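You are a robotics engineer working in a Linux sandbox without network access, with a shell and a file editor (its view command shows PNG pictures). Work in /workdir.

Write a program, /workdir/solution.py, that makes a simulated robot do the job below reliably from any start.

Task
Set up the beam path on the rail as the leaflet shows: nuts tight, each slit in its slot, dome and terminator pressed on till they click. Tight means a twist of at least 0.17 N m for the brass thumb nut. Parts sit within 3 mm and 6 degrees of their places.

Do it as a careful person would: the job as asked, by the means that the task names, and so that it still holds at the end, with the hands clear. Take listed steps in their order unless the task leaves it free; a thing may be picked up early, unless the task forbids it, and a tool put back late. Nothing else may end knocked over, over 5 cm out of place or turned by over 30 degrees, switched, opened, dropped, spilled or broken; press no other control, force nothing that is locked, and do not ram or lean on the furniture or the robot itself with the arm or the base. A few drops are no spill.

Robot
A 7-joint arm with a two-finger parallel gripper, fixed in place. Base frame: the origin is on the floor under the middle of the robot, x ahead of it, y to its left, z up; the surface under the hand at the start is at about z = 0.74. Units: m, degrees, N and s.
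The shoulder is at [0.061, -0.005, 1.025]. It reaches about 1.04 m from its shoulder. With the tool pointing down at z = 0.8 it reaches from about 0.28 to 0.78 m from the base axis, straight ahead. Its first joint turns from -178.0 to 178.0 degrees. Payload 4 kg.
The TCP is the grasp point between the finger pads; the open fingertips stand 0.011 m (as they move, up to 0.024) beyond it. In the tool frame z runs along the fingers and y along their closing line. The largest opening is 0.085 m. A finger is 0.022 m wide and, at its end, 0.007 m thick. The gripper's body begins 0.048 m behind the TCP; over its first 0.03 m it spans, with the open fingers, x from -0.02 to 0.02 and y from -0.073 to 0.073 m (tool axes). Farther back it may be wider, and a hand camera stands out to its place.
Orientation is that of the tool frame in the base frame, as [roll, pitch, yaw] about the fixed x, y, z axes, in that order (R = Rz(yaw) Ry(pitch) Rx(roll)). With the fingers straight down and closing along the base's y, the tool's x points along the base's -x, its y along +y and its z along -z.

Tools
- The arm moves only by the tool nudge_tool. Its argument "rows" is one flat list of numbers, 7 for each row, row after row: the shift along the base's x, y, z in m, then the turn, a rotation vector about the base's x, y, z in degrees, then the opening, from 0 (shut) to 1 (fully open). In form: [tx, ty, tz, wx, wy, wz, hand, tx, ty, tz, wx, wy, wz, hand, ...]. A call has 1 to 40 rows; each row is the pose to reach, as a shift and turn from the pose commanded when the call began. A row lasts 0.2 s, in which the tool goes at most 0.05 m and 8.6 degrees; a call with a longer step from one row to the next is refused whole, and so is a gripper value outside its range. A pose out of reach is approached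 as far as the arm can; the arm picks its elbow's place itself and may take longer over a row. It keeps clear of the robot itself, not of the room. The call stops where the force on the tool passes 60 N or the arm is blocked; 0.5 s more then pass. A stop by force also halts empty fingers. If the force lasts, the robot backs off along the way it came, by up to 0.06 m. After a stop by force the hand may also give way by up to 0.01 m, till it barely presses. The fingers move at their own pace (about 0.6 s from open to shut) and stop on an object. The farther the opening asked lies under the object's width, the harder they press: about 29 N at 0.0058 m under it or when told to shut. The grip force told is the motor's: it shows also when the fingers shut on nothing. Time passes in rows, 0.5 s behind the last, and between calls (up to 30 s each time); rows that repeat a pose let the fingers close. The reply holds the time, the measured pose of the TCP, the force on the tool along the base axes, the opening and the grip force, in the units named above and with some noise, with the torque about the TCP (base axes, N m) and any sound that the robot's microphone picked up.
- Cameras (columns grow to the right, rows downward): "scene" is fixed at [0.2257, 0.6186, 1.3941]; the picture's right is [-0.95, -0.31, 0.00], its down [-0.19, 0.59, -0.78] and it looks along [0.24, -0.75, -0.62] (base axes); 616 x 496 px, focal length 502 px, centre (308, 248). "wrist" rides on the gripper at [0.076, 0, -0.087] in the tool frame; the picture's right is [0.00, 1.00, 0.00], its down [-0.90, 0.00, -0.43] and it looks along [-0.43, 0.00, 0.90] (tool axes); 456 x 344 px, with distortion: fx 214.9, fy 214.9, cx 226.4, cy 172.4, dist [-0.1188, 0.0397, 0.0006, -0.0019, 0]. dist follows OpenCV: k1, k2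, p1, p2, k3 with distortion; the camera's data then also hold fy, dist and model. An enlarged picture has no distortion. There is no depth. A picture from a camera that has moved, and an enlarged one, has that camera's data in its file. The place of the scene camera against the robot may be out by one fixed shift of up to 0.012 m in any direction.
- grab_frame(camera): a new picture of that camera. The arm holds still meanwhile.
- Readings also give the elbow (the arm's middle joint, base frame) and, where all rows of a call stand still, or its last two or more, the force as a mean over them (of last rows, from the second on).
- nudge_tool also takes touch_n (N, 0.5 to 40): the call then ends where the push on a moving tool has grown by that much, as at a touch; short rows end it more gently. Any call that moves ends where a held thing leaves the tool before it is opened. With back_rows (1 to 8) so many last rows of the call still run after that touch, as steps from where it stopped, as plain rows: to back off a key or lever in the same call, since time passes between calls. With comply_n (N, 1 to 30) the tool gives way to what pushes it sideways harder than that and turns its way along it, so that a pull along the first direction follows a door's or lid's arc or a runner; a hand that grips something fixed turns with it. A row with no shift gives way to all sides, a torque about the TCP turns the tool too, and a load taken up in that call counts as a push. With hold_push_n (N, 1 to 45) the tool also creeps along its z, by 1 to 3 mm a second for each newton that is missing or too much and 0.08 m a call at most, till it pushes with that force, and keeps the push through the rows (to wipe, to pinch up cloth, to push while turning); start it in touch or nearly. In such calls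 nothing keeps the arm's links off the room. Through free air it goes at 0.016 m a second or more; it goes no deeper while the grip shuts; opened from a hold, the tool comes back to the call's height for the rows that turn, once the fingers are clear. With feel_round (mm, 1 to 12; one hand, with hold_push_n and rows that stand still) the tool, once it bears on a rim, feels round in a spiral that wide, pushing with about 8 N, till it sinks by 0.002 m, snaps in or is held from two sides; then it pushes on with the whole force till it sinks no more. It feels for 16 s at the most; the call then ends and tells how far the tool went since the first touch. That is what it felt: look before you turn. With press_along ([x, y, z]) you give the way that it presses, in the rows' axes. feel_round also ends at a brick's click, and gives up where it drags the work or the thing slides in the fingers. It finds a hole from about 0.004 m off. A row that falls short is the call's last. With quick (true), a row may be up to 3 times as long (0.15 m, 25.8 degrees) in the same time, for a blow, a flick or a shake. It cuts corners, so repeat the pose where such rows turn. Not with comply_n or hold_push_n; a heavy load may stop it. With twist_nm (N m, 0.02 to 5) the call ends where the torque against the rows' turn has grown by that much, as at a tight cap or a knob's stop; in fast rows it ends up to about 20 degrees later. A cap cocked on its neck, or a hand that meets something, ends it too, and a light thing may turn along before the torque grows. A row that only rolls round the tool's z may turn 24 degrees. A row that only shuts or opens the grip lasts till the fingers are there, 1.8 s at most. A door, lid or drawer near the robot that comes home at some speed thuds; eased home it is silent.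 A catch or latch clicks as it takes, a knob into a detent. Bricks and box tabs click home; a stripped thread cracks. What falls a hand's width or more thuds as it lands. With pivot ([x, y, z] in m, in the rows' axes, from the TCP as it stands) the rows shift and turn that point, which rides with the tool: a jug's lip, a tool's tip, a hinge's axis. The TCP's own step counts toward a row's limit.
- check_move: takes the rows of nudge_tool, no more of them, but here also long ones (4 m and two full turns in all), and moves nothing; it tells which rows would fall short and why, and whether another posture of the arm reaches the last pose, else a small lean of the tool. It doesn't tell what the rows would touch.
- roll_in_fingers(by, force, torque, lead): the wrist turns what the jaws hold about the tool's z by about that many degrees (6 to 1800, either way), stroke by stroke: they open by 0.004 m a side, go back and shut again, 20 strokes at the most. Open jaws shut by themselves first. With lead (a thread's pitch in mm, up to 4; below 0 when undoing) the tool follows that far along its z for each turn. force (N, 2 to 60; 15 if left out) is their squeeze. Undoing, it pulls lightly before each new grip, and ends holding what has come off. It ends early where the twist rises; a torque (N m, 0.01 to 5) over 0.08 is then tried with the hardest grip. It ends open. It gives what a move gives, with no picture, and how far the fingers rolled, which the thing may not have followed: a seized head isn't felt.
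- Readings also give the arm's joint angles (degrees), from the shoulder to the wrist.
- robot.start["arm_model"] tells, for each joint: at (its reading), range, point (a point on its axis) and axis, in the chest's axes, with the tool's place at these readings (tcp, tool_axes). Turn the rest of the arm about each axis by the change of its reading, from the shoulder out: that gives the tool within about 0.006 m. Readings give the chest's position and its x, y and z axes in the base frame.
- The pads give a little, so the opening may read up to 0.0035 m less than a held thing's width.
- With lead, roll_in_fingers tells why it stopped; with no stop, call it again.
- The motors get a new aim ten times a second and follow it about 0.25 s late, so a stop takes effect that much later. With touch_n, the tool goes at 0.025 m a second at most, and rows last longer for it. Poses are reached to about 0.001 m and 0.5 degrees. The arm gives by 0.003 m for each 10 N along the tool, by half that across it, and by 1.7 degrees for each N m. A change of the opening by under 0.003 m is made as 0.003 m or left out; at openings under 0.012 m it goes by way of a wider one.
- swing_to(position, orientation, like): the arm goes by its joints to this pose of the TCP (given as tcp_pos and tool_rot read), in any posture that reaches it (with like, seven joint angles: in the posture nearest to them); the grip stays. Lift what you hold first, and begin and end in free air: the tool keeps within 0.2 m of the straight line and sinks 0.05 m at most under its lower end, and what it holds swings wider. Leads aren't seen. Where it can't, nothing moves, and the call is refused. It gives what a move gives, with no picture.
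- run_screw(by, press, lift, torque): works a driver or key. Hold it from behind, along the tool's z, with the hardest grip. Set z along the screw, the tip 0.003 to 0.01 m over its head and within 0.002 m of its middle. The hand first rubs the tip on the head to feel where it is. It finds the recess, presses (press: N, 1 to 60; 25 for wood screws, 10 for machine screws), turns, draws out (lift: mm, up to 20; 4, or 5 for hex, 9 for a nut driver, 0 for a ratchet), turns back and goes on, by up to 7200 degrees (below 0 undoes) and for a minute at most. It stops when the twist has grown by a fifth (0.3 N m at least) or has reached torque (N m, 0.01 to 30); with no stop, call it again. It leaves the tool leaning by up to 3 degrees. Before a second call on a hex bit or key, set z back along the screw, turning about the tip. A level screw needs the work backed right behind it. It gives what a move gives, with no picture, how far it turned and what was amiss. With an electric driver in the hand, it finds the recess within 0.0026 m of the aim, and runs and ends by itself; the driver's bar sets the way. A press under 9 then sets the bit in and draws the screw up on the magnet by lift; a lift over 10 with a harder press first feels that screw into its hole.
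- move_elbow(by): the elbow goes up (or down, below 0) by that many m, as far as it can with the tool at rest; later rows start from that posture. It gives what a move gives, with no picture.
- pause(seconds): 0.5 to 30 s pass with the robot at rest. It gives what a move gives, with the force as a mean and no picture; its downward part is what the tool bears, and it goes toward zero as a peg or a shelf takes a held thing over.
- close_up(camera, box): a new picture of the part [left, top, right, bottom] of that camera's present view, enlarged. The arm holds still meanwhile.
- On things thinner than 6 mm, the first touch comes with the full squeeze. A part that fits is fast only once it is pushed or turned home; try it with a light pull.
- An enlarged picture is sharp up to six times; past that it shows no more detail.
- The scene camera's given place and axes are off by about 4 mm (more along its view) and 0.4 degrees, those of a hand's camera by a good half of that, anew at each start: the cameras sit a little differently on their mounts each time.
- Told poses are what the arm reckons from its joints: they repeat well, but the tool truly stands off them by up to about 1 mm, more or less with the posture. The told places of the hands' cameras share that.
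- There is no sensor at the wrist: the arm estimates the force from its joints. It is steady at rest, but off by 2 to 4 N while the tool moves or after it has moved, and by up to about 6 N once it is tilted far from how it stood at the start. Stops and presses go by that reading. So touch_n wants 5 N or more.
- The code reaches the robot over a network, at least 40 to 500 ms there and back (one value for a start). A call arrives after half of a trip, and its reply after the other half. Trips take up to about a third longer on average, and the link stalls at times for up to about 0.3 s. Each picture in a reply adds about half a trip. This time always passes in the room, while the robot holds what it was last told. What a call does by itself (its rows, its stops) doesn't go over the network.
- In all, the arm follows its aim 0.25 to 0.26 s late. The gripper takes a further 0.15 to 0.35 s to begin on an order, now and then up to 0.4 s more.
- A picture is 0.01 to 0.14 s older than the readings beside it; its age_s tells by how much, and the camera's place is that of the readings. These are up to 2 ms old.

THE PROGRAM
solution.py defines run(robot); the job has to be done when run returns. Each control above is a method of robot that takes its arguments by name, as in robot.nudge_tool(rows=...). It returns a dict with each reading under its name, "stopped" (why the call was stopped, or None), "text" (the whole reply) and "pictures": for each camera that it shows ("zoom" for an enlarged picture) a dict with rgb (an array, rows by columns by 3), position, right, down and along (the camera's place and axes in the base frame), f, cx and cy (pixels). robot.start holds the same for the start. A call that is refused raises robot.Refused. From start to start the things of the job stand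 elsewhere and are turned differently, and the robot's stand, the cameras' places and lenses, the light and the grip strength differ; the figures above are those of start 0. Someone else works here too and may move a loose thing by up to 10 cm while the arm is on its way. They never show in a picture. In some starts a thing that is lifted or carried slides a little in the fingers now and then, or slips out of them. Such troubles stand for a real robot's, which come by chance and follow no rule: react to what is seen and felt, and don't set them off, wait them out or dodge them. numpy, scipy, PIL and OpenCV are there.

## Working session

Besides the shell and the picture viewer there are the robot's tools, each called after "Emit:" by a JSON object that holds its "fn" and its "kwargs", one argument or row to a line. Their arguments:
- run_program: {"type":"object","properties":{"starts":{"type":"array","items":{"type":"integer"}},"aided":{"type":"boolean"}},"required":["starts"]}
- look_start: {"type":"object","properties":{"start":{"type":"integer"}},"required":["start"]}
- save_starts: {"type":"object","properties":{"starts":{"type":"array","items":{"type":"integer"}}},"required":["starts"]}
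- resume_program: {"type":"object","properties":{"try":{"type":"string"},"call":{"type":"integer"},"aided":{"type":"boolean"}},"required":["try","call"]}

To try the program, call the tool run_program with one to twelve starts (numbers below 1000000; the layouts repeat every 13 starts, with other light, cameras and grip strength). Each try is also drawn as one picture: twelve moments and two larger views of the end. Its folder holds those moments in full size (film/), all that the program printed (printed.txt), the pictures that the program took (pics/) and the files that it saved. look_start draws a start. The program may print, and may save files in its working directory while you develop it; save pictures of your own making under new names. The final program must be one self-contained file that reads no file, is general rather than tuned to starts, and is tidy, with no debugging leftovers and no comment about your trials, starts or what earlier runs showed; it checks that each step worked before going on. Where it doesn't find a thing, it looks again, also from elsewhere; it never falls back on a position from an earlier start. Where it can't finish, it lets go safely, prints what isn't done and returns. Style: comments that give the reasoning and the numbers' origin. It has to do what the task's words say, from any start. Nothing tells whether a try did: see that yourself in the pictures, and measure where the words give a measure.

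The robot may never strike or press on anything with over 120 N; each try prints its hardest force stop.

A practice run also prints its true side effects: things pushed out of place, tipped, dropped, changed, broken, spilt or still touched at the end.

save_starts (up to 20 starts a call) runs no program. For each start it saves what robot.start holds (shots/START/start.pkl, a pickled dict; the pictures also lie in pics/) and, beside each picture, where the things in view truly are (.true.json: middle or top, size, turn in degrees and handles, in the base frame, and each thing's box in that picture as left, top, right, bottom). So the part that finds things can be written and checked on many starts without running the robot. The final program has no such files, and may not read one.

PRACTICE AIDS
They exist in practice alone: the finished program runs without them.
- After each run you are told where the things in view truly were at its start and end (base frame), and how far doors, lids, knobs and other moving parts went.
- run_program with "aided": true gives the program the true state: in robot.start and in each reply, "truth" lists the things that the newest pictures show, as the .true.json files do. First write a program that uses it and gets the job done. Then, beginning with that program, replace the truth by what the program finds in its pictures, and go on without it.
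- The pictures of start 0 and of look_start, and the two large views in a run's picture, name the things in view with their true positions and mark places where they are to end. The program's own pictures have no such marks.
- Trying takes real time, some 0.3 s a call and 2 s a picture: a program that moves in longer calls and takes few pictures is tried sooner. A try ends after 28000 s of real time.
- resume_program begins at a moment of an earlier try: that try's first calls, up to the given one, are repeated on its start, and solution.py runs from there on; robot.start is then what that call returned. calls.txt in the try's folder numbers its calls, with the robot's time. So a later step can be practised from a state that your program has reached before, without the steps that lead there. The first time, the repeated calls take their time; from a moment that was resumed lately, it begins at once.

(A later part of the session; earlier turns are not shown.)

```bash
cd /workdir && ls dev | head -100 && wc -l dev/src/*.py && cat dev/build.py && ls runs | tail -12
```

```text
bench
build.py
colours.pkl
dev.py
dims2.pkl
drop
drops.py
dry.py
ed.py
found0.pkl
found1.pkl
found10.pkl
found11.pkl
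found12.pkl
found2.pkl
found3.pkl
found4.pkl
found5.pkl
found6.pkl
found7.pkl
found8.pkl
found9.pkl
full.py
j1.py
lay.py
mini.py
mkbench.py
mkdrop.py
mkdrop2.py
mont.py
off.py
pm.py
prof1.py
quick.py
replay.py
src
src_v0
src_v1
src_v2
src_v3
src_v4
src_v5
src_v6
src_v7
src_v8
src_v9
sumlog.py
t1.pkl
t1.py
t10.py
t11.py
t12.py
t13.py
t14.py
t1b.pkl
t1b.py
t1c.pkl
t1c.py
t2.pkl
t2.py
t20.py
t21.py
t22.py
t23.py
t24.py
t25.py
t26.py
t27.py
t3.py
t30.py
t31.py
t32.py
t33.py
t34.py
t35.py
t36.py
t37.py
t38.py
t39.py
t4.pkl
t4.py
t40.py
t41.py
t42.py
t43.py
t44.py
t45.py
t46.py
t47.py
t48.py
t49.py
t4b.pkl
t5.py
t50.py
t51.py
t52.py
t53.py
t54.py
t55.py
   342 dev/src/a_geom.py
   141 dev/src/b_models.py
   359 dev/src/c_view.py
   404 dev/src/d_find.py
   317 dev/src/e_arm.py
   359 dev/src/f_world.py
   229 dev/src/g_plan.py
   507 dev/src/h_job.py
  2658 total
# usage: build.py final | build.py dev [extra.py ...]   -> /workdir/solution.py
import sys,glob,re
src=[open(f).read().strip('\n') for f in sorted(glob.glob('/workdir/dev/src/*.py'))]
s='\n\n\n'.join(src)+'\n'
if sys.argv[1]=='final':
    s=''.join(l for l in s.splitlines(True) if not l.rstrip().endswith('# dev'))
else:
    s+='\n\n'+open('/workdir/dev/dev.py').read()+''.join('\n'+open(f).read() for f in sys.argv[2:])
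compile(s,'solution.py','exec');open('/workdir/solution.py','w').write(s);print(len(s.splitlines()),'lines')
026_start33
026_start34
026_start69
027_start32
028_start32
029_start32
030_start69
031_start35
031_start36
031_start37
031_start38
032_start37
```

```bash
cd /workdir && python3 dev/build.py final && sed -n 1,345p solution.py
```

```text
2624 lines
"""Sets up the beam path on the rail, in the order of the leaflet: the four carriers, their nuts, the eight
slits, the powder mount, the dome, the scatter screen and the terminator.

There is no depth camera, so every thing has a solid model, whose edges and colours are fitted to wrist
pictures taken from several sides. The same models tell which grasps and ways are free. Each part is looked at
again just before it is taken, in the fingers, and in its seat, and it is lowered by touch. What lies so that it
can't go straight in is set down and taken anew; what slips or is moved is looked for again. At the end the
whole rail is checked, and whatever is not done is printed.

Poses are 4 x 4 matrices in the base frame, in metres. Models, openings and clearances are in millimetres.
"""
import collections
import contextlib
import copy
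import functools
import itertools
import math

import cv2
import numpy as np
from scipy import linalg, ndimage
from scipy.sparse.csgraph import dijkstra
from scipy.spatial import ConvexHull, KDTree
from scipy.spatial.transform import Rotation

MM = 0.001
UP = np.array([0.0, 0.0, 1.0])


# ------------------------------------------------------------------ poses (4 x 4, metres)

def unit(v):
    return v / (np.linalg.norm(v, axis=-1, keepdims=True) + 1e-12)


def turn(axis, degrees):
    return Rotation.from_rotvec(np.radians(degrees) * unit(np.asarray(axis, float))).as_matrix()


def pose(position=(0, 0, 0), rotation=np.eye(3)):
    T = np.zeros(np.shape(rotation)[:-2] + (4, 4))
    T[..., :3, :3], T[..., :3, 3], T[..., 3, 3] = rotation, position, 1
    return T


def flat_pose(x, y, z, yaw=0.0):
    return pose((x, y, z), turn(UP, yaw))


def inverse(T):
    return np.linalg.inv(T)                 # a mere transpose would triple rounding errors at each update of a pose


def apply(T, points):
    return np.asarray(points) @ T[:3, :3].T + T[:3, 3]


def apply_each(poses, points):
    return points @ poses[:, :3, :3].transpose(0, 2, 1) + poses[:, None, :3, 3]


def shifted(T, by):
    return pose(T[..., :3, 3] + by, T[..., :3, :3])


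def backed(tool, by):
    """A tool pose drawn back along its fingers."""
    return shifted(tool, -by * tool[..., :3, 2])


def from_twist(t):
    return pose(t[..., :3], Rotation.from_rotvec(t[..., 3:]).as_matrix())


def to_twist(T):
    return np.concatenate([T[..., :3, 3], Rotation.from_matrix(T[..., :3, :3]).as_rotvec()], -1)


def apart(A, B):
    """Distance (m) and angle (degrees) between two poses."""
    twist = to_twist(inverse(A) @ B)
    return np.linalg.norm(twist[:3]), np.degrees(np.linalg.norm(twist[3:]))


def angle_between(a, b):
    return np.degrees(np.arccos(np.clip(np.sum(unit(a) * unit(b), -1), -1, 1)))


def rotation_between(a, b):
    """The shortest rotation that takes direction a to direction b."""
    axis = np.cross(a, b)
    if np.linalg.norm(axis) < 1e-9:
        axis = np.cross(a, [0.6, 0.8, 0.01])
    return turn(axis, angle_between(a, b))


def heading(v):
    return np.degrees(np.arctan2(v[..., 1], v[..., 0]))


def wrapped(degrees):
    return (degrees + 180.0) % 360.0 - 180.0


# ------------------------------------------------------------------ solid models (drawn in mm)

def block(x0, x1, y0, y1, z0, z1, radius=0.0):
    """Corners of a box whose edges may be rounded."""
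    points = []
    for sign in itertools.product((-1, 1), repeat=3):
        corner = np.where(np.array(sign) < 0, (x0, y0, z0), (x1, y1, z1)) - radius * np.array(sign)
        ways = list(itertools.product((0, 1), repeat=3))[1:] if radius else [(1, 1, 1)]
        points += [corner + radius * unit(np.multiply(way, sign) * 1.0) for way in ways]
    return np.array(points)


def circle(radius, z, x=0.0, y=0.0, sides=24):
    a = np.arange(sides) * 2 * np.pi / sides
    return np.c_[x + radius * np.cos(a), y + radius * np.sin(a), np.full(sides, float(z))]


def turned(profile, x=0.0, y=0.0, sides=24):
    """Corners of an upright lathe-turned solid; profile lists (radius, height)."""
    return np.vstack([circle(r, z, x, y, sides) for r, z in profile])


def oblong(x, y, half_x, half_y, z):
    return np.array([[x + i * half_x, y + j * half_y, z] for i, j in ((-1, -1), (1, -1), (1, 1), (-1, 1))])


def mouth(rim, throat):
    """Lines of a chamfered opening in a top face: its rim, and the throat under the chamfer."""
    return [(rim, UP, 0.0), (throat, None, rim[0, 2] - throat[0, 2])]


def crossing(planes, origins, rays):
    """How far along each ray it enters and leaves a convex solid; it misses if it would leave first."""
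    rate = rays @ planes[:, :3].T
    t = -(origins @ planes[:, :3].T + planes[:, 3]) / np.where(np.abs(rate) < 1e-9, 1e-9, rate)
    return np.where(rate <= -1e-9, t, 0).max(1), np.where(rate > -1e-9, t, np.inf).min(1)


class Shape:
    """A rigid thing made of convex solids (colour, corners) with lines and patches drawn on them.

    It keeps what the fits need: face planes for hiding, samples along all edges with the
    normals of the two faces that meet there, and coloured samples of the surface.
    A line is (corners, normal of its face or None for a chamfer's throat, depth under the surface);
    a patch is (colour, corners, normal of its face); a hollow is the corners of a slot or bore.
    """

    def __init__(self, solids, lines=(), spacing=1.5, patches=(), hollows=(), round_about_z=False):
        self.round = round_about_z
        self.spacing = spacing * MM
        self.hollows = [np.unique(ConvexHull(np.multiply(c, MM)).equations.round(7), axis=0) for c in hollows]
        hulls, edges, skin = [], [], []
        for colour, corners in solids:
            corners = np.asarray(corners, float) * MM
            hull = ConvexHull(corners)
            hulls.append(np.unique(hull.equations.round(7), axis=0))
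            for face, others in enumerate(hull.neighbors):
                for k, other in enumerate(others):
                    n1, n2 = hull.equations[face, :3], hull.equations[other, :3]
                    if other > face and n1 @ n2 < 0.9999:
                        a, b = corners[np.delete(hull.simplices[face], k)]
                        edges.append((a, b, n1, n2, n1 @ n2 < 0.85, 0.0))
            skin += [(*spot, colour) for spot in self._surface(corners, hull)]
        for corners, normal, depth in list(lines) + [(c, n, 0.0) for _, c, n in patches]:
            corners = np.asarray(corners, float) * MM
            for a, b in zip(corners, np.roll(corners, -1, 0)):
                n = unit(unit(np.cross(UP, b - a)) + UP) if normal is None else np.asarray(normal, float)
                edges.append((a, b, n, n, True, depth * MM))
        rows = []
        for a, b, n1, n2, crease, depth in edges:
            length = np.linalg.norm(b - a)
            count = max(1, round(length / self.spacing))
            for s in (np.arange(count) + 0.5) / count:
                rows.append(np.r_[a + s * (b - a), (b - a) / length, n1, n2, crease, depth, length / count / MM])
        rows = np.array(rows)
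        self.points, self.tangents, self.n1, self.n2 = (rows[:, i:i + 3] for i in (0, 3, 6, 9))
        self.crease, self.depth, self.length = rows[:, 12] > 0, rows[:, 13], rows[:, 14]
        self._set_solids([(colour, np.asarray(c, float) * MM) for colour, c in solids], hulls)
        points, normals, areas, colours = (np.array(column) for column in zip(*skin))
        outer = self.distance(points + 0.3 * MM * normals) > 0
        self.skin, self.skin_normals, self.skin_areas = points[outer], normals[outer], areas[outer]
        self.skin_colours = colours[outer].astype(object)
        for colour, corners, normal in patches:
            slab = ConvexHull(np.vstack([np.add(corners, np.multiply(normal, d)) for d in (-0.5, 0.5)]) * MM).equations
            self.skin_colours[(self.skin @ slab[:, :3].T + slab[:, 3]).max(1) < 0] = colour

    def _set_solids(self, solids, hulls):
        self.solids, self.hulls, self.planes = solids, hulls, np.vstack(hulls)
        self.first_plane = np.cumsum([0] + [len(h) for h in hulls[:-1]])
        self.boxes = np.array([(c.min(0), c.max(0)) for _, c in solids])
        self.corners = np.vstack([c for _, c in solids])
        self.low, self.high = self.corners.min(0), self.corners.max(0)
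        self.centre = (self.low + self.high) / 2
        self.radius = np.linalg.norm(self.corners - self.centre, axis=1).max()

    @staticmethod
    def joined(parts):
        """One shape made of several (shape, pose) pairs."""
        whole = copy.copy(parts[0][0])
        for name in ("probes", "feelers"):
            whole.__dict__.pop(name, None)
        for name in ("points", "skin"):
            setattr(whole, name, np.vstack([apply(T, getattr(s, name)) for s, T in parts]))
        for name in ("tangents", "n1", "n2", "skin_normals"):
            setattr(whole, name, np.vstack([getattr(s, name) @ T[:3, :3].T for s, T in parts]))
        for name in ("crease", "depth", "length", "skin_areas", "skin_colours"):
            setattr(whole, name, np.concatenate([getattr(s, name) for s, _ in parts]))
        whole.hollows = [planes @ inverse(T) for s, T in parts for planes in s.hollows]
        whole._set_solids([(colour, apply(T, c)) for s, T in parts for colour, c in s.solids],
                          [planes @ inverse(T) for s, T in parts for planes in s.hulls])
        return whole

    def probes(self):
        """Points for clearance checks: the corners, and edge and surface samples thinned to a grid."""
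        points = np.vstack([self.points, self.skin])
        _, kept = np.unique(np.round(points / max(self.spacing, 3 * MM)), axis=0, return_index=True)
        return np.vstack([self.corners, points[kept]])

    def feelers(self):
        """A few well-spread points of the material, for quick checks of many poses; corners count double."""
        points, chosen = np.vstack([self.corners, self.skin[self.gaps(self.skin - 0.2 * MM * self.skin_normals, MM) < 0]]), []
        away = np.linalg.norm(points - self.centre, axis=1)
        for _ in range(48):
            chosen.append(points[np.argmax(away * (1 + (np.arange(len(points)) < len(self.corners))))])
            away = np.minimum(away, np.linalg.norm(points - chosen[-1], axis=1))
        return np.array(chosen)

    def gap(self, points, most):
        """The least distance of any of the points from the solids, if that is under most."""
        reach = max(most, 0)
        points = points[((points > self.low - reach) & (points < self.high + reach)).all(1)]
        for (low, high), planes in zip(self.boxes, self.hulls) if len(points) else ():
            near = points[((points > low - reach) & (points < high + reach)).all(1)]
            if len(near):
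                most = min(most, (near @ planes[:, :3].T + planes[:, 3]).max(1).min())
        return most

    def _surface(self, corners, hull):
        """Evenly spread samples (point, normal, mm²) of a hull, from a low-discrepancy sequence."""
        a, b, c = (corners[hull.simplices[:, i]] for i in range(3))
        area = np.cumsum(np.linalg.norm(np.cross(b - a, c - a), axis=1) / 2)
        count = int(np.clip(area[-1] / (2 * self.spacing) ** 2, 8, 400))
        k = np.arange(count) + 0.5
        face = np.searchsorted(area, k / count * area[-1])
        u, v = np.sqrt(k * 0.7548777 % 1)[:, None], (k * 0.5698403 % 1)[:, None]
        points = a[face] * (1 - u) + b[face] * u * (1 - v) + c[face] * u * v
        return zip(points, hull.equations[face, :3], itertools.repeat(area[-1] / count / MM ** 2))

    def distance(self, points):
        """Signed distance to the nearest face plane: exact over faces, a little short at corners."""
        return functools.reduce(np.minimum, ((points @ planes[:, :3].T + planes[:, 3]).max(1) for planes in self.hulls))

    def gaps(self, points, most):
        """The distance (up to most) of each point from the material, with the hollows taken out; below 0 inside it."""
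        gaps = np.full(len(points), float(most))
        for (low, high), planes in zip(self.boxes, self.hulls):
            near = np.flatnonzero(((points > low - most) & (points < high + most)).all(1))
            gaps[near] = np.minimum(gaps[near], (planes[:, :3] @ points[near].T + planes[:, 3:]).max(0))
        inside = np.flatnonzero(gaps < 0)
        for planes in self.hollows:
            gaps[inside] = np.maximum(gaps[inside], -(planes[:, :3] @ points[inside].T + planes[:, 3:]).max(0))
        return gaps

    def hides(self, points, eye, slack=0.2 * MM):
        """Which sight lines from the points to the eye (both in this frame) pass through a solid."""
        ray = eye - points
        to_centre = self.centre - points
        along = np.clip(np.sum(to_centre * ray, 1) / np.sum(ray * ray, 1), 0, 1)
        passing = np.flatnonzero(np.linalg.norm(to_centre - along[:, None] * ray, axis=1) < self.radius - min(slack, 0))
        hidden = np.zeros(len(points), bool)
        for near in (passing[k:k + 1000] for k in range(0, len(passing), 1000)):       # in batches, to spare memory
            outside = points[near] @ self.planes[:, :3].T + self.planes[:, 3] + slack
            rate = ray[near] @ self.planes[:, :3].T
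            t = -outside / np.where(np.abs(rate) < 1e-12, 1e-12, rate)
            enter = np.maximum.reduceat(np.where(rate <= -1e-12, t, 0), self.first_plane, 1)
            leave = np.minimum.reduceat(np.where(rate > -1e-12, t, 1), self.first_plane, 1)
            hidden[near] = (np.maximum(enter, 0) < np.minimum(leave, 1)).any(1)
        return hidden

    def cast(self, origins, rays):
        """How far each ray (a unit vector) goes till it meets the material."""
        origins, hit = np.broadcast_to(origins, rays.shape), np.full(len(rays), np.inf)
        for box, planes in zip(self.boxes, self.hulls):
            to_middle = box.mean(0) - origins
            near = np.flatnonzero(np.sum(to_middle ** 2, 1) - np.sum(to_middle * rays, 1) ** 2 < np.sum((box[1] - box[0]) ** 2) / 4)
            enter, leave = crossing(planes, origins[near], rays[near])
            hit[near] = np.minimum(hit[near], np.where(enter < leave, enter, np.inf))
        met = np.flatnonzero(np.isfinite(hit))
        for planes in self.hollows:
            enter, leave = crossing(planes, origins[met], rays[met])
            hit[met] = np.where((enter < hit[met]) & (hit[met] < leave), leave, hit[met])
        return hit

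    def visible_edges(self, eye):
        """Indices of the edge samples that show from the eye, and which of them lie on an outline."""
        ray = unit(eye - self.points)
        f1, f2 = np.sum(ray * self.n1, 1), np.sum(ray * self.n2, 1)
        outline = f1 * f2 < 0
        index = np.flatnonzero(outline | (self.crease & (np.minimum(f1, f2) > 0.12)))
        index = index[~self.hides(self.points[index] + self.depth[index, None] * UP, eye)]
        return index, outline[index]


class Thing:
    """A shape at a pose."""

    def __init__(self, name, shape, T):
        self.name, self.shape, self.T = name, shape, T
        self.likeness = 0.0                 # how well pictures bore the pose out

    @property
    def centre(self):
        return apply(self.T, self.shape.centre)

    def at(self, T):
        return Thing(self.name, self.shape, T)

    def local(self, points):
        return (np.asarray(points) - self.T[:3, 3]) @ self.T[:3, :3]

    def distance(self, points):
        return self.shape.distance(self.local(points))

    def hides(self, points, eye, slack=0.2 * MM):
        return self.shape.hides(self.local(points), self.local(eye), slack)

    def cast(self, origins, rays):
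        return self.shape.cast(self.local(origins), rays @ self.T[:3, :3])


def hidden_by(things, points, eye, slack=-0.3 * MM):
    hidden = np.zeros(len(points), bool)
    for thing in things:
        hidden |= thing.hides(points, eye, slack)
    return hidden


# ------------------------------------------------------------------ the hand
```

```bash
cd /workdir && sed -n 345,850p solution.py | cut -c1-200 | head -c 29500
```

```text
def fingertip(opening):
    """How far (mm) the tips stand beyond the TCP: they swing on 57.5 mm links, 11 mm when open."""
    return 11.0 + math.sqrt(57.5 ** 2 - (opening / 2 - 5.5) ** 2) - 44.0


@functools.cache
def hand_shape(opening, in_sight=False):
    """The gripper, its camera and the wrist in the tool frame, at an opening in whole mm; or only what the camera sees of them."""
    h, tip = opening / 2, fingertip(opening)
    links = [  # half width, outline (y, z): pad, its backing, knuckle, inner link, outer link
        (11.0, [(h, tip), (h + 7, tip), (h + 7, tip - 38), (h, tip - 38)]),
        (9.0, [(h + 7, tip - 9), (h + 14, tip - 12), (h + 14, tip - 40), (h + 7, tip - 40)]),
        (13.5, [(h + 1, tip - 37), (h + 14, tip - 34), (h + 31, tip - 45), (h + 30, tip - 56), (h + 2, tip - 49)]),
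        (19.5, [(h + 2, tip - 42), (h + 9, tip - 38), (h + 14, tip - 46), (19, -80), (8, -76)]),
        (19.5, [(h + 19, tip - 50), (h + 27, tip - 45), (h + 32, tip - 51), (60 + h / 4, -86), (56, -96), (28, -88)])]
    solids = [[(x, side * y, z) for x in (-half, half) for y, z in outline]
              for side in (1, -1) for half, outline in links]
    solids.append(turned([(36, -62), (44, -80), (44, -140)], sides=12) * [0.88, 1, 1])     # the body
    if not in_sight:                        # the camera, its plug, its bracket and the wrist
        solids += [block(62, 96, -15, 15, -125, -91), block(-58, -36, -22, 22, -135, -83),
                   block(30, 75, -47, 47, -185, -146), turned([(41, -140), (48, -350)], sides=12)]
    return Shape([("dark", corners) for corners in solids], spacing=12)


def hand_at(tool, opening, in_sight=False):
    return Thing("hand", hand_shape(int(round(opening)), in_sight), tool)


# ------------------------------------------------------------------ the job's parts
# All sizes are in mm, measured by fitting these models to close pictures from several sides.
# On the rail and its carriers x runs from the tube to the detector, and y from the studs to the pins.

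TABLE = 0.740
STUD_Y, PIN_Y, FOOT = -58.4, 31.1, 8.0
STATIONS = {"silver": -103.1, "stage": -5.8, "teal": 91.6, "detector": 181.6}
SLOTS = (-33.6, -8.5, 15.0, 38.7)           # of the silver holder; the teal one is its mirror image
SOCKET_Y, LAMP_X, RAIL_HEIGHT = 48.1, -192.8, 19.5
WINDOWS = {"orange": 14.0, "red": 0.6, "yellow": 8.0, "blue": 1.0, "green": 6.0, "white": 12.0, "purple": 10.0}


def slit_shape(colour):
    """A steel plate with a dark window, under a coloured cap. The orange cassettes are thicker."""
    plate, cap = (7.95, 8.0) if colour == "orange" else (2.0, 4.5)
    half = WINDOWS[colour] / 2
    window = [[(side * plate, y, 16 + z) for y, z in ((-10, -half), (10, -half), (10, half), (-10, half))] for side in (1, -1)]
    return Shape([(colour, block(-cap, cap, -15, 15, 32.1, 46, 1.3)), ("grey", block(-plate, plate, -14.8, 14.8, 0.2, 32.1))],
                 patches=[("dark" if half > 1 else "grey", w, (side, 0, 0)) for w, side in zip(window, (1, -1))])


def carrier_shape(colour, solids, lines, hollows, foot_end=40.0):
    holes = [(circle(3.7, FOOT, 0, y, 12), UP, 0.0) for y in (STUD_Y, PIN_Y)]
    return Shape([(colour, block(-13, 13, -70, foot_end, 0, FOOT))] + solids, holes + lines, 3.0, hollows=hollows)


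def holder_shape(colour, mirror):
    lines, hollows = [], []
    for k, x in enumerate(np.multiply(SLOTS, mirror)):
        half = 3.7 if k else 9.8
        lines += mouth(oblong(x, 0, half, 16.9, 48), oblong(x, 0, half - 1.2, 15.7, 46.8))
        hollows.append(block(x - half, x + half, -16.9, 16.9, FOOT, 52))
    return carrier_shape(colour, [(colour, block(-48, 48, -22, 22, FOOT, 48))], lines, hollows)


def stage_shape():
    solids = [("bright", turned([(23.7, 19.5), (23.7, 29)], sides=32)), ("bright", turned([(9, FOOT), (9, 19.5)], sides=8)),
              ("bright", block(-8.8, 8.8, SOCKET_Y - 8.8, SOCKET_Y + 8.8, FOOT, 27))]
    lines = (mouth(circle(20.1, 29, sides=32), circle(18.6, 27.5, sides=32))
             + mouth(oblong(0, SOCKET_Y, 6.9, 6.9, 27), oblong(0, SOCKET_Y, 5.9, 5.9, 26)))
    hollows = [turned([(20.1, 22), (20.1, 33)]), block(-6.9, 6.9, SOCKET_Y - 6.9, SOCKET_Y + 6.9, FOOT, 31)]
    return carrier_shape("bright", solids, lines, hollows, foot_end=57.5)


def detector_shape():
    solids = [("grey", block(-20.5, 20, -23, 23, FOOT, 62, 3)), ("grey", block(20, 25.8, -20, 20, 16, 58)),
              ("grey", turned([(7.9, 62), (7.9, 70)]))]
    return carrier_shape("bright", solids, mouth(circle(5.4, 70), circle(4.4, 69)), [turned([(5.4, 60), (5.4, 74)])])


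def rail_shape():
    """Its origin lies in the top face, under the beam."""
    solids = [("slate", block(-217.5, 217.5, -80, 44.5, -16, 0)), ("cream", block(-216.2, -169.8, -30, 30, -4, 70, 5)),
              ("brass", turned([(11, 0), (11, 3), (7, 8)], sides=12)[:, ::-1] + [-170, 0, 35]),
              ("dark", turned([(8.4, 70), (8.4, 76.5), (7, 78)], LAMP_X, 0, 16)),
              ("grey", turned([(4, 78), (4, 83), (1.5, 86)], LAMP_X, 0, 12))]
    for x in STATIONS.values():
        solids += [("grey", turned([(2.7, 0), (2.7, 16), (2, 16.6)], x, STUD_Y, 12)),
                   ("grey", turned([(2.9, 0), (2.9, 7.7), (1.5, 10.2)], x, PIN_Y, 12))]
    return Shape(solids, spacing=4.0)


def tray_shape():
    """The cream tray: two racks, four pegs for the nuts and a ring for the terminator."""
    solids = [("cream", block(-109.8, 109.8, -99.4, 99.4, 0, 8)), ("grey", turned([(8, 8), (8, 15.8)], -30.3, -55.2, 16))]
    solids += [("grey", turned([(2.3, 8), (2.3, 16.7)], -76.2, y, 10)) for y in (-74.3, -24.6, 25.1, 74.8)]
    lines, hollows = [(circle(4.8, 15.8, -30.3, -55.2, 12), UP, 0.0)], [turned([(4.8, 8), (4.8, 20)], -30.3, -55.2, 12)]
    for x in (26.6, 82.6):
        solids.append(("grey", block(x - 20.9, x + 20.9, -76, 76, 8, 24.5)))
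        for y, half in ((59.7, 2.6), (19.9, 8.7), (-19.9, 2.6), (-59.7, 2.6)):
            lines.append((oblong(x, y, 15.7, half, 24.5), UP, 0.0))
            hollows.append(block(x - 15.7, x + 15.7, y - half, y + half, 10, 28))
    return Shape(solids, lines, 3.0, hollows=hollows)


def leaflet_shape():
    """The sheet leans back by 29 degrees. Its drawings of the rail tell it from other pale things."""
    R = turn((0, 1, 0), 29.2)
    drawings = [("dark", [(-74, 26), (-197, 26), (-197, 61), (-74, 61)])]
    for colour, y, z in (("dark", 197, 211), ("grey", 62, 208), ("grey", -74, 211), ("grey", 197, 28), ("dark", 62, 39)):
        drawings.append((colour, [(y, z), (y - 116, z - 19), (y - 124, z + 4), (y - 18, z + 22)]))
    return Shape([("bright", block(0, 2, -210.6, 210.6, 0, 303.5) @ R.T)], spacing=8,
                 patches=[(colour, np.c_[np.zeros(4), corners] @ R.T, -R[:, 0]) for colour, corners in drawings])


SHAPES = {colour: slit_shape(colour) for colour in WINDOWS}
SHAPES.update(
    silver=holder_shape("bright", 1), teal=holder_shape("teal", -1), stage=stage_shape(), detector=detector_shape(),
    rail=rail_shape(), tray=tray_shape(),
    screen=Shape([("dark", block(-5, 5, -5, 5, 0, 50, 0.8)), ("brass", block(-1.4, 1.4, -62, -5, 33, 49))], spacing=2.0),
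    nut=Shape([("brass", turned([(12.4, 5.1), (12.4, 15)], sides=32)), ("brass", turned([(7.3, 0), (7.3, 5.1)]))],
              patches=[("bore", circle(4.2, 15, sides=12), UP), ("bore", circle(4.2, 0, sides=12), -UP)],
              hollows=[turned([(3.5, -3), (3.5, 18)], sides=12)], round_about_z=True),
    powder=Shape([("grey", turned([(17.5, 0), (17.5, 14)], sides=36))], patches=[("pink", circle(11.6, 14), UP)],
                 round_about_z=True),
    dome=Shape([("amber", turned([(12.4, 0), (12.4, 15.3), (11, 20.9), (6.3, 23.6), (0.5, 24.4)], sides=32))],
               [(circle(9, 0), -UP, 0.0)], hollows=[turned([(9, -3), (9, 20)])], round_about_z=True),
    terminator=Shape([("dark", turned([(7, 6.7), (7.6, 7.3), (7.6, 24), (5.8, 25.8)])),
                      ("brass", turned([(3.2, 0), (3.9, 0.7), (3.9, 6.7)], sides=16))], spacing=1.2, round_about_z=True))

# Things to keep clear of. The cart stands in the bench's notch and the basket at its far end; both
# are drawn in the frame of the cream tray, which is fixed to the bench.
SHAPES.update(
    leaflet=leaflet_shape(),
    mat=Shape([("navy", block(-148.8, 148.8, -90.3, 90.3, 0, 8)), ("grey", block(49, 65, -20, -4, 8, 24))], spacing=6,
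              patches=[("bright", oblong(-141, 0, 6, 50, 8), UP)], hollows=[block(50, 64, -19, -5, 8, 28)]),
    easel=Shape([("white", [(x, y, z) for y in (-222, 222) for x, z in ((-5, 0), (143, 280), (175, 280), (260, 0))])], spacing=8),
    cart=Shape([("grey", turned([(14, -30), (14, 160)], 150, -91, 12)), ("grey", block(150, 600, -560, -91, -30, 125))], spacing=8),
    basket=Shape([("white", block(257, 553, 587, 819, 0, 95))], spacing=8))


# ------------------------------------------------------------------ pictures and edge fitting

def camera_pose(picture):
    return pose(picture["position"], np.c_[picture["right"], picture["down"], picture["along"]])


class Mount:
    """How a camera truly sits against its told pose (in its own frame), and how it sees the table."""

    def __init__(self, metres, degrees):
        self.error, self.table_colour = np.eye(4), np.full(3, 165.0)
        self.spread = np.r_[[metres] * 3, [np.radians(degrees)] * 3]


class View:
    """One picture as a pinhole image, with the things that ride in front of the lens.

    Pictures from one station share one shift: the error of the arm's told pose there.
    """

    def __init__(self, picture, mount, hand=(), shift=None):
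        self.mount, self.hand, self.shift = mount, list(hand), np.zeros(3) if shift is None else shift
        self.told = camera_pose(picture)
        # The told centre counts from the picture's corner; OpenCV counts from the first pixel's middle.
        self.f, self.c = float(picture["f"]), np.array([picture["cx"], picture["cy"]]) - 0.5
        self.rgb = np.ascontiguousarray(picture["rgb"])
        self.size = np.array(self.rgb.shape[1::-1])
        self.dist = picture.get("dist")
        if self.dist is not None:
            K = np.array([[self.f, 0, self.c[0]], [0, picture.get("fy", self.f), self.c[1]], [0, 0, 1]])
            self.rgb = cv2.undistort(self.rgb, K, np.asarray(self.dist, float))
        self._colours, self._edge_maps = {}, {}

    @property
    def T(self):
        return shifted(self.told @ self.mount.error, self.shift)

    @property
    def eye(self):
        return self.T[:3, 3]

    def project(self, points):
        T = self.T
        q = (np.asarray(points) - T[:3, 3]) @ T[:3, :3]
        return q[..., :2] / np.maximum(q[..., 2:], 1e-3) * self.f + self.c

    def rays(self, pixels):
        xy = (np.asarray(pixels, float) - self.c) / self.f
        return unit(np.concatenate([xy, np.ones(xy.shape[:-1] + (1,))], -1)) @ self.T[:3, :3].T

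    def on_level(self, pixels, z):
        rays = self.rays(pixels)
        return self.eye + rays * (z - self.eye[2]) / np.minimum(rays[..., 2:], -1e-3)

    def inside(self, pixels, border=2):
        return np.all((pixels >= border) & (pixels <= self.size - 1 - border), -1)

    def cells(self, pixels):
        """Rows and columns for looking pixel positions up in a map."""
        cells = np.clip(pixels + 0.5, 0, self.size - 1).astype(int)
        return cells[..., 1], cells[..., 0]

    def pixel_size(self, point):
        return abs((point - self.eye) @ self.T[:3, 2]) / self.f

    def may_show(self, thing):
        middle, corner = self.rays([self.size / 2, (0, 0)])
        to_thing = thing.centre - self.eye
        half_width = np.degrees(np.arcsin(min(1.0, thing.shape.radius / np.linalg.norm(to_thing))))
        return half_width >= 90 or angle_between(middle, to_thing) < half_width + 1.2 * angle_between(middle, corner)

    def shows(self, point, border=0.0):
        point = np.asarray(point)
        return bool(self.inside(self.project(point), border / self.pixel_size(point))
                    and not hidden_by(self.hand, point[None], self.eye)[0])

    def gradient(self):
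        smooth = cv2.GaussianBlur(self.rgb.astype(np.float32), (0, 0), 0.8)
        return [cv2.Sobel(smooth, cv2.CV_32F, *d, scale=0.125) for d in ((1, 0), (0, 1))]

    def edge_strength(self, pixels, normals):
        """Colour change across a line at these pixels, less the change along it (levels a pixel)."""
        gx, gy = (sample(g, pixels) for g in self.gradient)
        nx, ny = normals[..., :1], normals[..., 1:]
        across, along = gx * nx + gy * ny, gy * nx - gx * ny
        return np.sqrt(np.maximum(np.mean(across * across - along * along, -1), 0))

    def edge_maps(self, blur):
        """For each of the WAYS that an edge may run: how much better than by chance (in percent) one is found
        at each pixel, give or take some pixels of blur. In print and other clutter, chance is high."""
        blur = 2 ** int(np.clip(round(math.log2(blur)), 0, 4))
        if blur not in self._edge_maps:
            strength, shares, normals = edge_ways(*self.gradient)
            pixels = np.float32(np.indices(self.size).T)
            crest = (strength > sample(strength, pixels + normals)) & (strength >= sample(strength, pixels - normals))
            maps = []
            for share in shares:
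                near = np.minimum(cv2.GaussianBlur(crest * saturate(strength) * share, (0, 0), blur) * 2.5 * blur, 1)
                maps.append(np.int8(100 * (near - cv2.blur(near, (10 * blur + 1,) * 2))))
            self._edge_maps[blur] = np.array(maps)
        return self._edge_maps[blur]

    def clear(self):
        """Mask of the pixels that the hand leaves free."""
        mask = np.ones(self.rgb.shape[:2], np.uint8)
        for corners in (apply(thing.T, corners) for thing in self.hand for _, corners in thing.shape.solids):
            if ((corners - self.eye) @ self.T[:3, 2]).min() > 0.005:
                cv2.fillConvexPoly(mask, cv2.convexHull(np.round(self.project(corners)).astype(np.int32)), 0)
        return cv2.erode(mask, np.ones((5, 5), np.uint8)) > 0

    def colour(self, name):
        return self.colour_map(name) / np.float32(255)

    def colour_map(self, name):
        """How well each pixel fits a named colour, 0 to 255; "clear" is whatever the hand leaves free."""
        if name not in self._colours:
            rgb = cv2.GaussianBlur(self.rgb.astype(np.float32), (0, 0), 0.9)
            # Balancing on the table (a faintly green grey) takes out the light's and camera's cast.
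            fits = 1 if name == "clear" else colour_fit(name, rgb * np.float32([0.60, 0.62, 0.61] / self.mount.table_colour), rgb > 249)
            self._colours[name] = np.uint8(255 * fits * self.clear)
        return self._colours[name]


WAYS = 8                                    # directions that edges are sorted into


def edge_ways(gx, gy):
    """From a picture's colour gradients: the strength of its edges, their shares in the WAYS, and their normals."""
    even, mixed = np.mean(gy * gy - gx * gx, -1), -2 * np.mean(gx * gy, -1)
    square = np.hypot(even, mixed) + 1e-6
    shares = [np.maximum((even * math.cos(a) + mixed * math.sin(a)) / square, 0) ** 2 for a in np.arange(WAYS) * 2 * np.pi / WAYS]
    along = np.arctan2(mixed, even) / 2
    return np.sqrt(square), shares, np.stack([-np.sin(along), np.cos(along)], -1)


def way_of(tangents):
    return np.round(heading(tangents) / 180 * WAYS).astype(int) % WAYS


# Hue (degrees) and saturation ranges, read off balanced pictures of the parts. The dome is "amber".
HUES = {"pink": (331, 356, 0.19, 0.46), "red": (354, 371, 0.42, 0.95), "orange": (14, 25, 0.48, 1), "amber": (24.5, 35, 0.5, 1),
        "brass": (35, 44.5, 0.42, 0.84), "yellow": (42.3, 49, 0.6, 1), "green": (108, 148, 0.3, 0.9), "teal": (165, 200, 0.3, 1),
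        "blue": (212, 234, 0.42, 0.9), "purple": (252, 282, 0.25, 0.75), "cream": (36, 62, 0.085, 0.26),
        "navy": (197, 229, 0.11, 0.33), "white": (20, 66, 0.03, 0.1)}


def within(values, low, high, soft):
    return np.clip(np.minimum(values - low, high - values) / soft + 0.5, 0, 1)


def colour_fit(name, rgb, clipped):
    """0 to 1 for each balanced pixel, on a scale where the table's value is 0.62."""
    if name in HUES:
        # A clipped channel may be any brighter, so it gets what this colour would have beside the next channel.
        low, high, pale, strong = HUES[name]
        typical = cv2.cvtColor(np.float32([[[(low + high) / 2 % 360, (pale + strong) / 2, 1]]]), cv2.COLOR_HSV2RGB)[0, 0]
        glaring = clipped.any(-1)
        light, unknown = rgb[glaring] / typical, clipped[glaring]
        light = np.where(unknown.all(1), light.max(1), light[np.arange(len(light)), np.argmax(typical * ~unknown, 1)])
        rgb[glaring] = np.maximum(rgb[glaring], light[:, None] * typical * unknown)
    hue, saturation, value = np.moveaxis(cv2.cvtColor(rgb, cv2.COLOR_RGB2HSV), -1, 0)
    if name == "dark":
        return within(value, -1, 0.27, 0.12) * within(saturation * value, -1, 0.06, 0.04)
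    if name == "slate":                     # the rail: lighter than black where it mirrors the ceiling, and less brown than the floor
        return within(value, 0.12, 0.42, 0.1) * within(saturation * value, -1, 0.028, 0.02)
    if name == "grey":
        return within(saturation * value, -1, 0.15, 0.06)
    if name == "white":                     # ivory: too pale for its hue to be read, but warmer than the table
        red, green, blue = np.moveaxis(cv2.GaussianBlur(rgb, (0, 0), 1.2) + 1e-3, -1, 0)
        return within(red / green, 0.988, 1.07, 0.016) * within(blue / green, 0.91, 0.995, 0.025) * within(value, 0.42, 9, 0.45)
    if name == "bright":                    # bare metal, which may mirror anything pale
        return within(saturation * value, -1, 0.15, 0.06) * within(value, 0.36, 9, 0.2)
    if name == "table":
        return within(saturation, -1, 0.1, 0.03) * within(value, 0.48, 0.74, 0.06)
    if name == "bore":
        return within(value, -1, 0.36, 0.2)
    fits = within(wrapped(hue - (low + high) / 2), (low - high) / 2, (high - low) / 2, 2.5)
    return fits * within(saturation, pale, strong + 0.05 * (strong == 1), min(pale / 2, 0.1)) * within(value, 0.1, 1.4, 0.08)


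def sample(image, pixels):
    """Bilinear samples of an image at pixel positions of any array shape."""
    flat = np.asarray(pixels, np.float32).reshape(-1, 2)
    rows = -(-len(flat) // 256)
    padded = np.zeros((max(rows, 1) * 256, 2), np.float32)
    padded[:len(flat)] = flat
    values = cv2.remap(image, padded.reshape(-1, 256, 2), None, cv2.INTER_LINEAR, borderMode=cv2.BORDER_REPLICATE)
    return values.reshape((-1,) + image.shape[2:])[:len(flat)].reshape(np.shape(pixels)[:-1] + image.shape[2:])


def saturate(strength):
    """0 to 1: an edge of 3 levels a pixel stands clear of the cameras' grain (about 1)."""
    return strength ** 2 / (strength ** 2 + 9.0)


class Trace:
    """The edges of a thing that one view shows, and where the picture has them."""

    def __init__(self, thing, view, others=(), most=500):
        self.thing, self.view, shape = thing, view, thing.shape
        self.index = np.zeros(0, int)
        if not view.may_show(thing):
            return
        index, _ = shape.visible_edges(thing.local(view.eye))
        points = apply(thing.T, shape.points[index])
        seen = view.inside(view.project(points), 4)
        index, points = index[seen], points[seen]
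        stride = max(1, len(index) // most)
        index, points = index[::stride], points[::stride]
        hidden = hidden_by(others, points, view.eye, 0.4 * MM) | hidden_by(view.hand, points, view.eye)
        self.index = index[~hidden]
        self.stride = stride

    def place(self):
        shape, T = self.thing.shape, self.thing.T
        self.points = apply(T, shape.points[self.index])
        self.pixels = self.view.project(self.points)
        step = self.view.project(self.points + 1e-4 * shape.tangents[self.index] @ T[:3, :3].T) - self.pixels
        self.scale = self.view.pixel_size(self.points.mean(0))
        self.normals, self.ways = unit(step[:, ::-1] * [1, -1]), way_of(step)
        # An edge counts by the length (mm) that it has in the picture, so one seen end-on hardly counts.
        self.length = shape.length[self.index] * self.stride * np.linalg.norm(step, axis=1) * self.scale / 1e-4

    def measure(self, reach):
        """Offsets (pixels) to the likeliest edge within reach (m) of each sample, and their weights."""
        self.place()
        reach = max(reach / self.scale, 1.3)
        steps = np.arange(-math.ceil(2 * reach) - 1, math.ceil(2 * reach) + 2.0)
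        line = self.pixels[:, None] + steps[:, None] * self.normals[:, None]
        g = self.view.edge_strength(line, self.normals[:, None]) * self.view.inside(line, 1)
        left, mid, right = g[:, :-2], g[:, 1:-1], g[:, 2:]
        peak = (mid > left) & (mid >= right)
        offset = steps[1:-1] + np.clip(0.5 * (left - right) / np.minimum(left - 2 * mid + right, -1e-6), -0.5, 0.5)
        nearness = np.exp(-0.5 * (offset / reach) ** 2)
        best = np.argmax(peak * saturate(mid) * (mid + 1) ** 0.3 * nearness, 1)
        rows = np.arange(len(best))
        self.offset = offset[rows, best]
        self.found = (peak * saturate(mid) * nearness)[rows, best]
        self.reach = reach


def traces_of(thing, views, others=(), most=500):
    others = [o for o in others if o is not thing]
    return [t for t in (Trace(thing, view, others, most) for view in views) if len(t.index) >= 6]


def edge_support(thing, views, others=(), reach=0.35 * MM, way=None):
    """The share of the thing's expected edges that do show, and their length in mm.
    If a way is given, edges count only as far as they would show a shift along it."""
    found = total = 0.0
    for trace in traces_of(thing, views, others):
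        trace.measure(reach)
        length = trace.length
        if way is not None:
            length = length * np.sum(trace.normals * unit(trace.view.project(trace.points + MM * way) - trace.pixels), 1) ** 2
        found, total = found + trace.found @ length, total + length.sum()
    return found / max(total, 1e-9), total


class Tether:
    """Holds a thing to its present pose in a fit, by standard deviations (mm, degrees) along and
    about the axes of a frame; unless given, these are the base's axes through the thing's middle."""

    def __init__(self, thing, shift, degrees, frame=None):
        self.thing, self.prior = thing, thing.T.copy()
        T = inverse(pose(thing.centre) if frame is None else frame) @ thing.T
        R = T[:3, :3]
        moves = np.block([[R, np.cross(T[:3, 3], R.T).T], [np.zeros((3, 3)), R]])
        moves /= np.r_[np.broadcast_to(shift, 3) * MM, np.radians(np.broadcast_to(degrees, 3))][:, None]
        self.stiffness, self.scatter = moves.T @ moves, np.linalg.inv(moves)


def fit(tethers, views, reaches, others=(), mounts=(), most=500):
    """Move tethered things (and camera mounts) till their edges lie on the pictures' edges.

    Robust Gauss-Newton, two steps for each search reach (mm). The arm's told pose errs by some
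    tenths of a millimetre with the posture, so while a mount is fitted, every station that
    pictures were taken from may shift by that much as well.
    """
    things = [tether.thing for tether in tethers]
    stations = list({id(view.shift): view.shift for view in views}.values()) if mounts else []
    first_mount, first_station = 6 * len(things), 6 * (len(things) + len(mounts))
    size = first_station + 3 * len(stations)
    stiffness = linalg.block_diag(*[t.stiffness for t in tethers], *[np.diag(m.spread ** -2.0) for m in mounts],
                                  *[np.eye(3) / (0.4 * MM) ** 2] * len(stations))
    for reach in reaches:
        traces = [(k, trace) for k, thing in enumerate(things)
                  for trace in traces_of(thing, views, list(others) + list(things), most)]
        for _ in range(2):
            away = [to_twist(inverse(t.prior) @ t.thing.T) for t in tethers]
            away = np.concatenate(away + [to_twist(m.error) for m in mounts] + stations)
            H, b = stiffness.copy(), -stiffness @ away
            for k, trace in traces:
                trace.measure(reach * MM)
                view, T = trace.view, trace.view.T
                q = (trace.points - T[:3, 3]) @ T[:3, :3]
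                n = trace.normals
                in_camera = np.c_[n, -np.sum(n * q[:, :2], 1) / q[:, 2]] * (view.f / q[:, 2:])
                in_base = in_camera @ T[:3, :3].T
                in_thing = in_base @ things[k].T[:3, :3]
                J = np.zeros((len(q), size))
                J[:, 6 * k:6 * k + 6] = np.c_[in_thing, np.cross(things[k].shape.points[trace.index], in_thing)]
                if view.mount in mounts:
                    i = first_mount + 6 * list(mounts).index(view.mount)
                    J[:, i:i + 6] = -np.c_[in_camera, np.cross(q, in_camera)]
                    i = first_station + 3 * [id(s) for s in stations].index(id(view.shift))
                    J[:, i:i + 3] = -in_base
                # Errors along an edge go together: 4 mm count as one reading, a picture as 15 at most.
                weight = trace.found * trace.length / 4.0
                weight = weight / (1 + weight.sum() / 15.0) / (0.6 * trace.reach) ** 2
                H += J.T @ (J * weight[:, None])
                b += J.T @ (weight * trace.offset)
            step = np.linalg.solve(H, b)
            for k, thing in enumerate(things):
                thing.T = thing.T @ from_twist(step[6 * k:6 * k + 6])
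            for k, mount in enumerate(mounts):
                mount.error = mount.error @ from_twist(step[first_mount + 6 * k:first_mount + 6 * k + 6])
            for k, shift in enumerate(stations):
                shift += step[first_station + 3 * k:first_station + 3 * k + 3]


def climb(merit, poses, scatter, stages):
    """Improve each pose by a random walk. A stage is the size of its steps, and the blur (mm) that they are judged with."""
    rng, rows = np.random.default_rng(0), np.arange(len(poses))
    for size, blur in stages:
        steps = size * rng.normal(size=(len(poses), 24, 6)) @ scatter.T
        steps[:, 0] = 0
        tried = poses[:, None] @ from_twist(steps.reshape(-1, 6)).reshape(len(poses), -1, 4, 4)
        scores = merit(tried.reshape(-1, 4, 4), blur).reshape(len(poses), -1)
        poses, scores = tried[rows, scores.argmax(1)], scores.max(1)
    return poses, scores


def refit(tether, views, others=(), most=500, blur=1.2):
    """Move a thing to where most of its edges show, within some three times its tether's give.

    fit() follows the nearest edges, and these parts have many parallel ones a millimetre or two apart.
    So many poses are compared first, with a small handicap for straying, and fit() only does the last bit.
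    """
    thing, traces = tether.thing, traces_of(tether.thing, views, others, 250)
    for trace in traces:
        trace.place()

    def merit(poses, blur):
        found = sum(t.view.edge_maps(blur * MM / t.scale)[(t.ways, *t.view.cells(t.view.project(
            apply_each(poses, thing.shape.points[t.index]))))] @ t.length for t in traces) / sum(t.length.sum() for t in traces)
        away = to_twist(inverse(tether.prior) @ poses)
        return found - 2.5 * np.log1p(np.sum(away @ tether.stiffness * away, 1) / 2)

    if traces:
        poses = tether.prior @ from_twist(np.random.default_rng(0).normal(size=(800, 6)) * np.linspace(0, 2, 800)[:, None] @ tether.scatter.T)
        poses = poses[np.r_[0, np.argsort(-merit(poses, blur))[:7]]]
        stages = [(0.5, blur), (0.35, blur)] + [(size, max(blur / 2, 0.5)) for size in (0.35, 0.25, 0.2)] + [(0.15, 0.4), (0.1, 0.4)]
        poses, scores = climb(merit, poses, tether.scatter, stages)
        thing.T = poses[scores.argmax()]
        fit([tether], views, (0.7, 0.45), others, most=most)


# ------------------------------------------------------------------ finding the small parts

# The colour that gives each kind of part away; the slits are named after theirs.
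MARK = {"nut": "brass", "powder": "pink", "dome": "amber", "terminator": "dark"}
```

```bash
cd /workdir && python3 dev/build.py dev dev/full.py && cat dev/full.py && nproc && free -g | head -2
```

```text
2742 lines
_run = run
def run(robot):
    import resource
    try: _run(Recorder(robot))
    except Exception:
        import traceback; log('CRASH', traceback.format_exc()); raise
    log('END', resource.getrusage(resource.RUSAGE_SELF).ru_maxrss // 1024, 'MB', round(_time.process_time()), 's cpu')
2
               total        used        free      shared  buff/cache   available
Mem:               3           0           3           0           0           3
```

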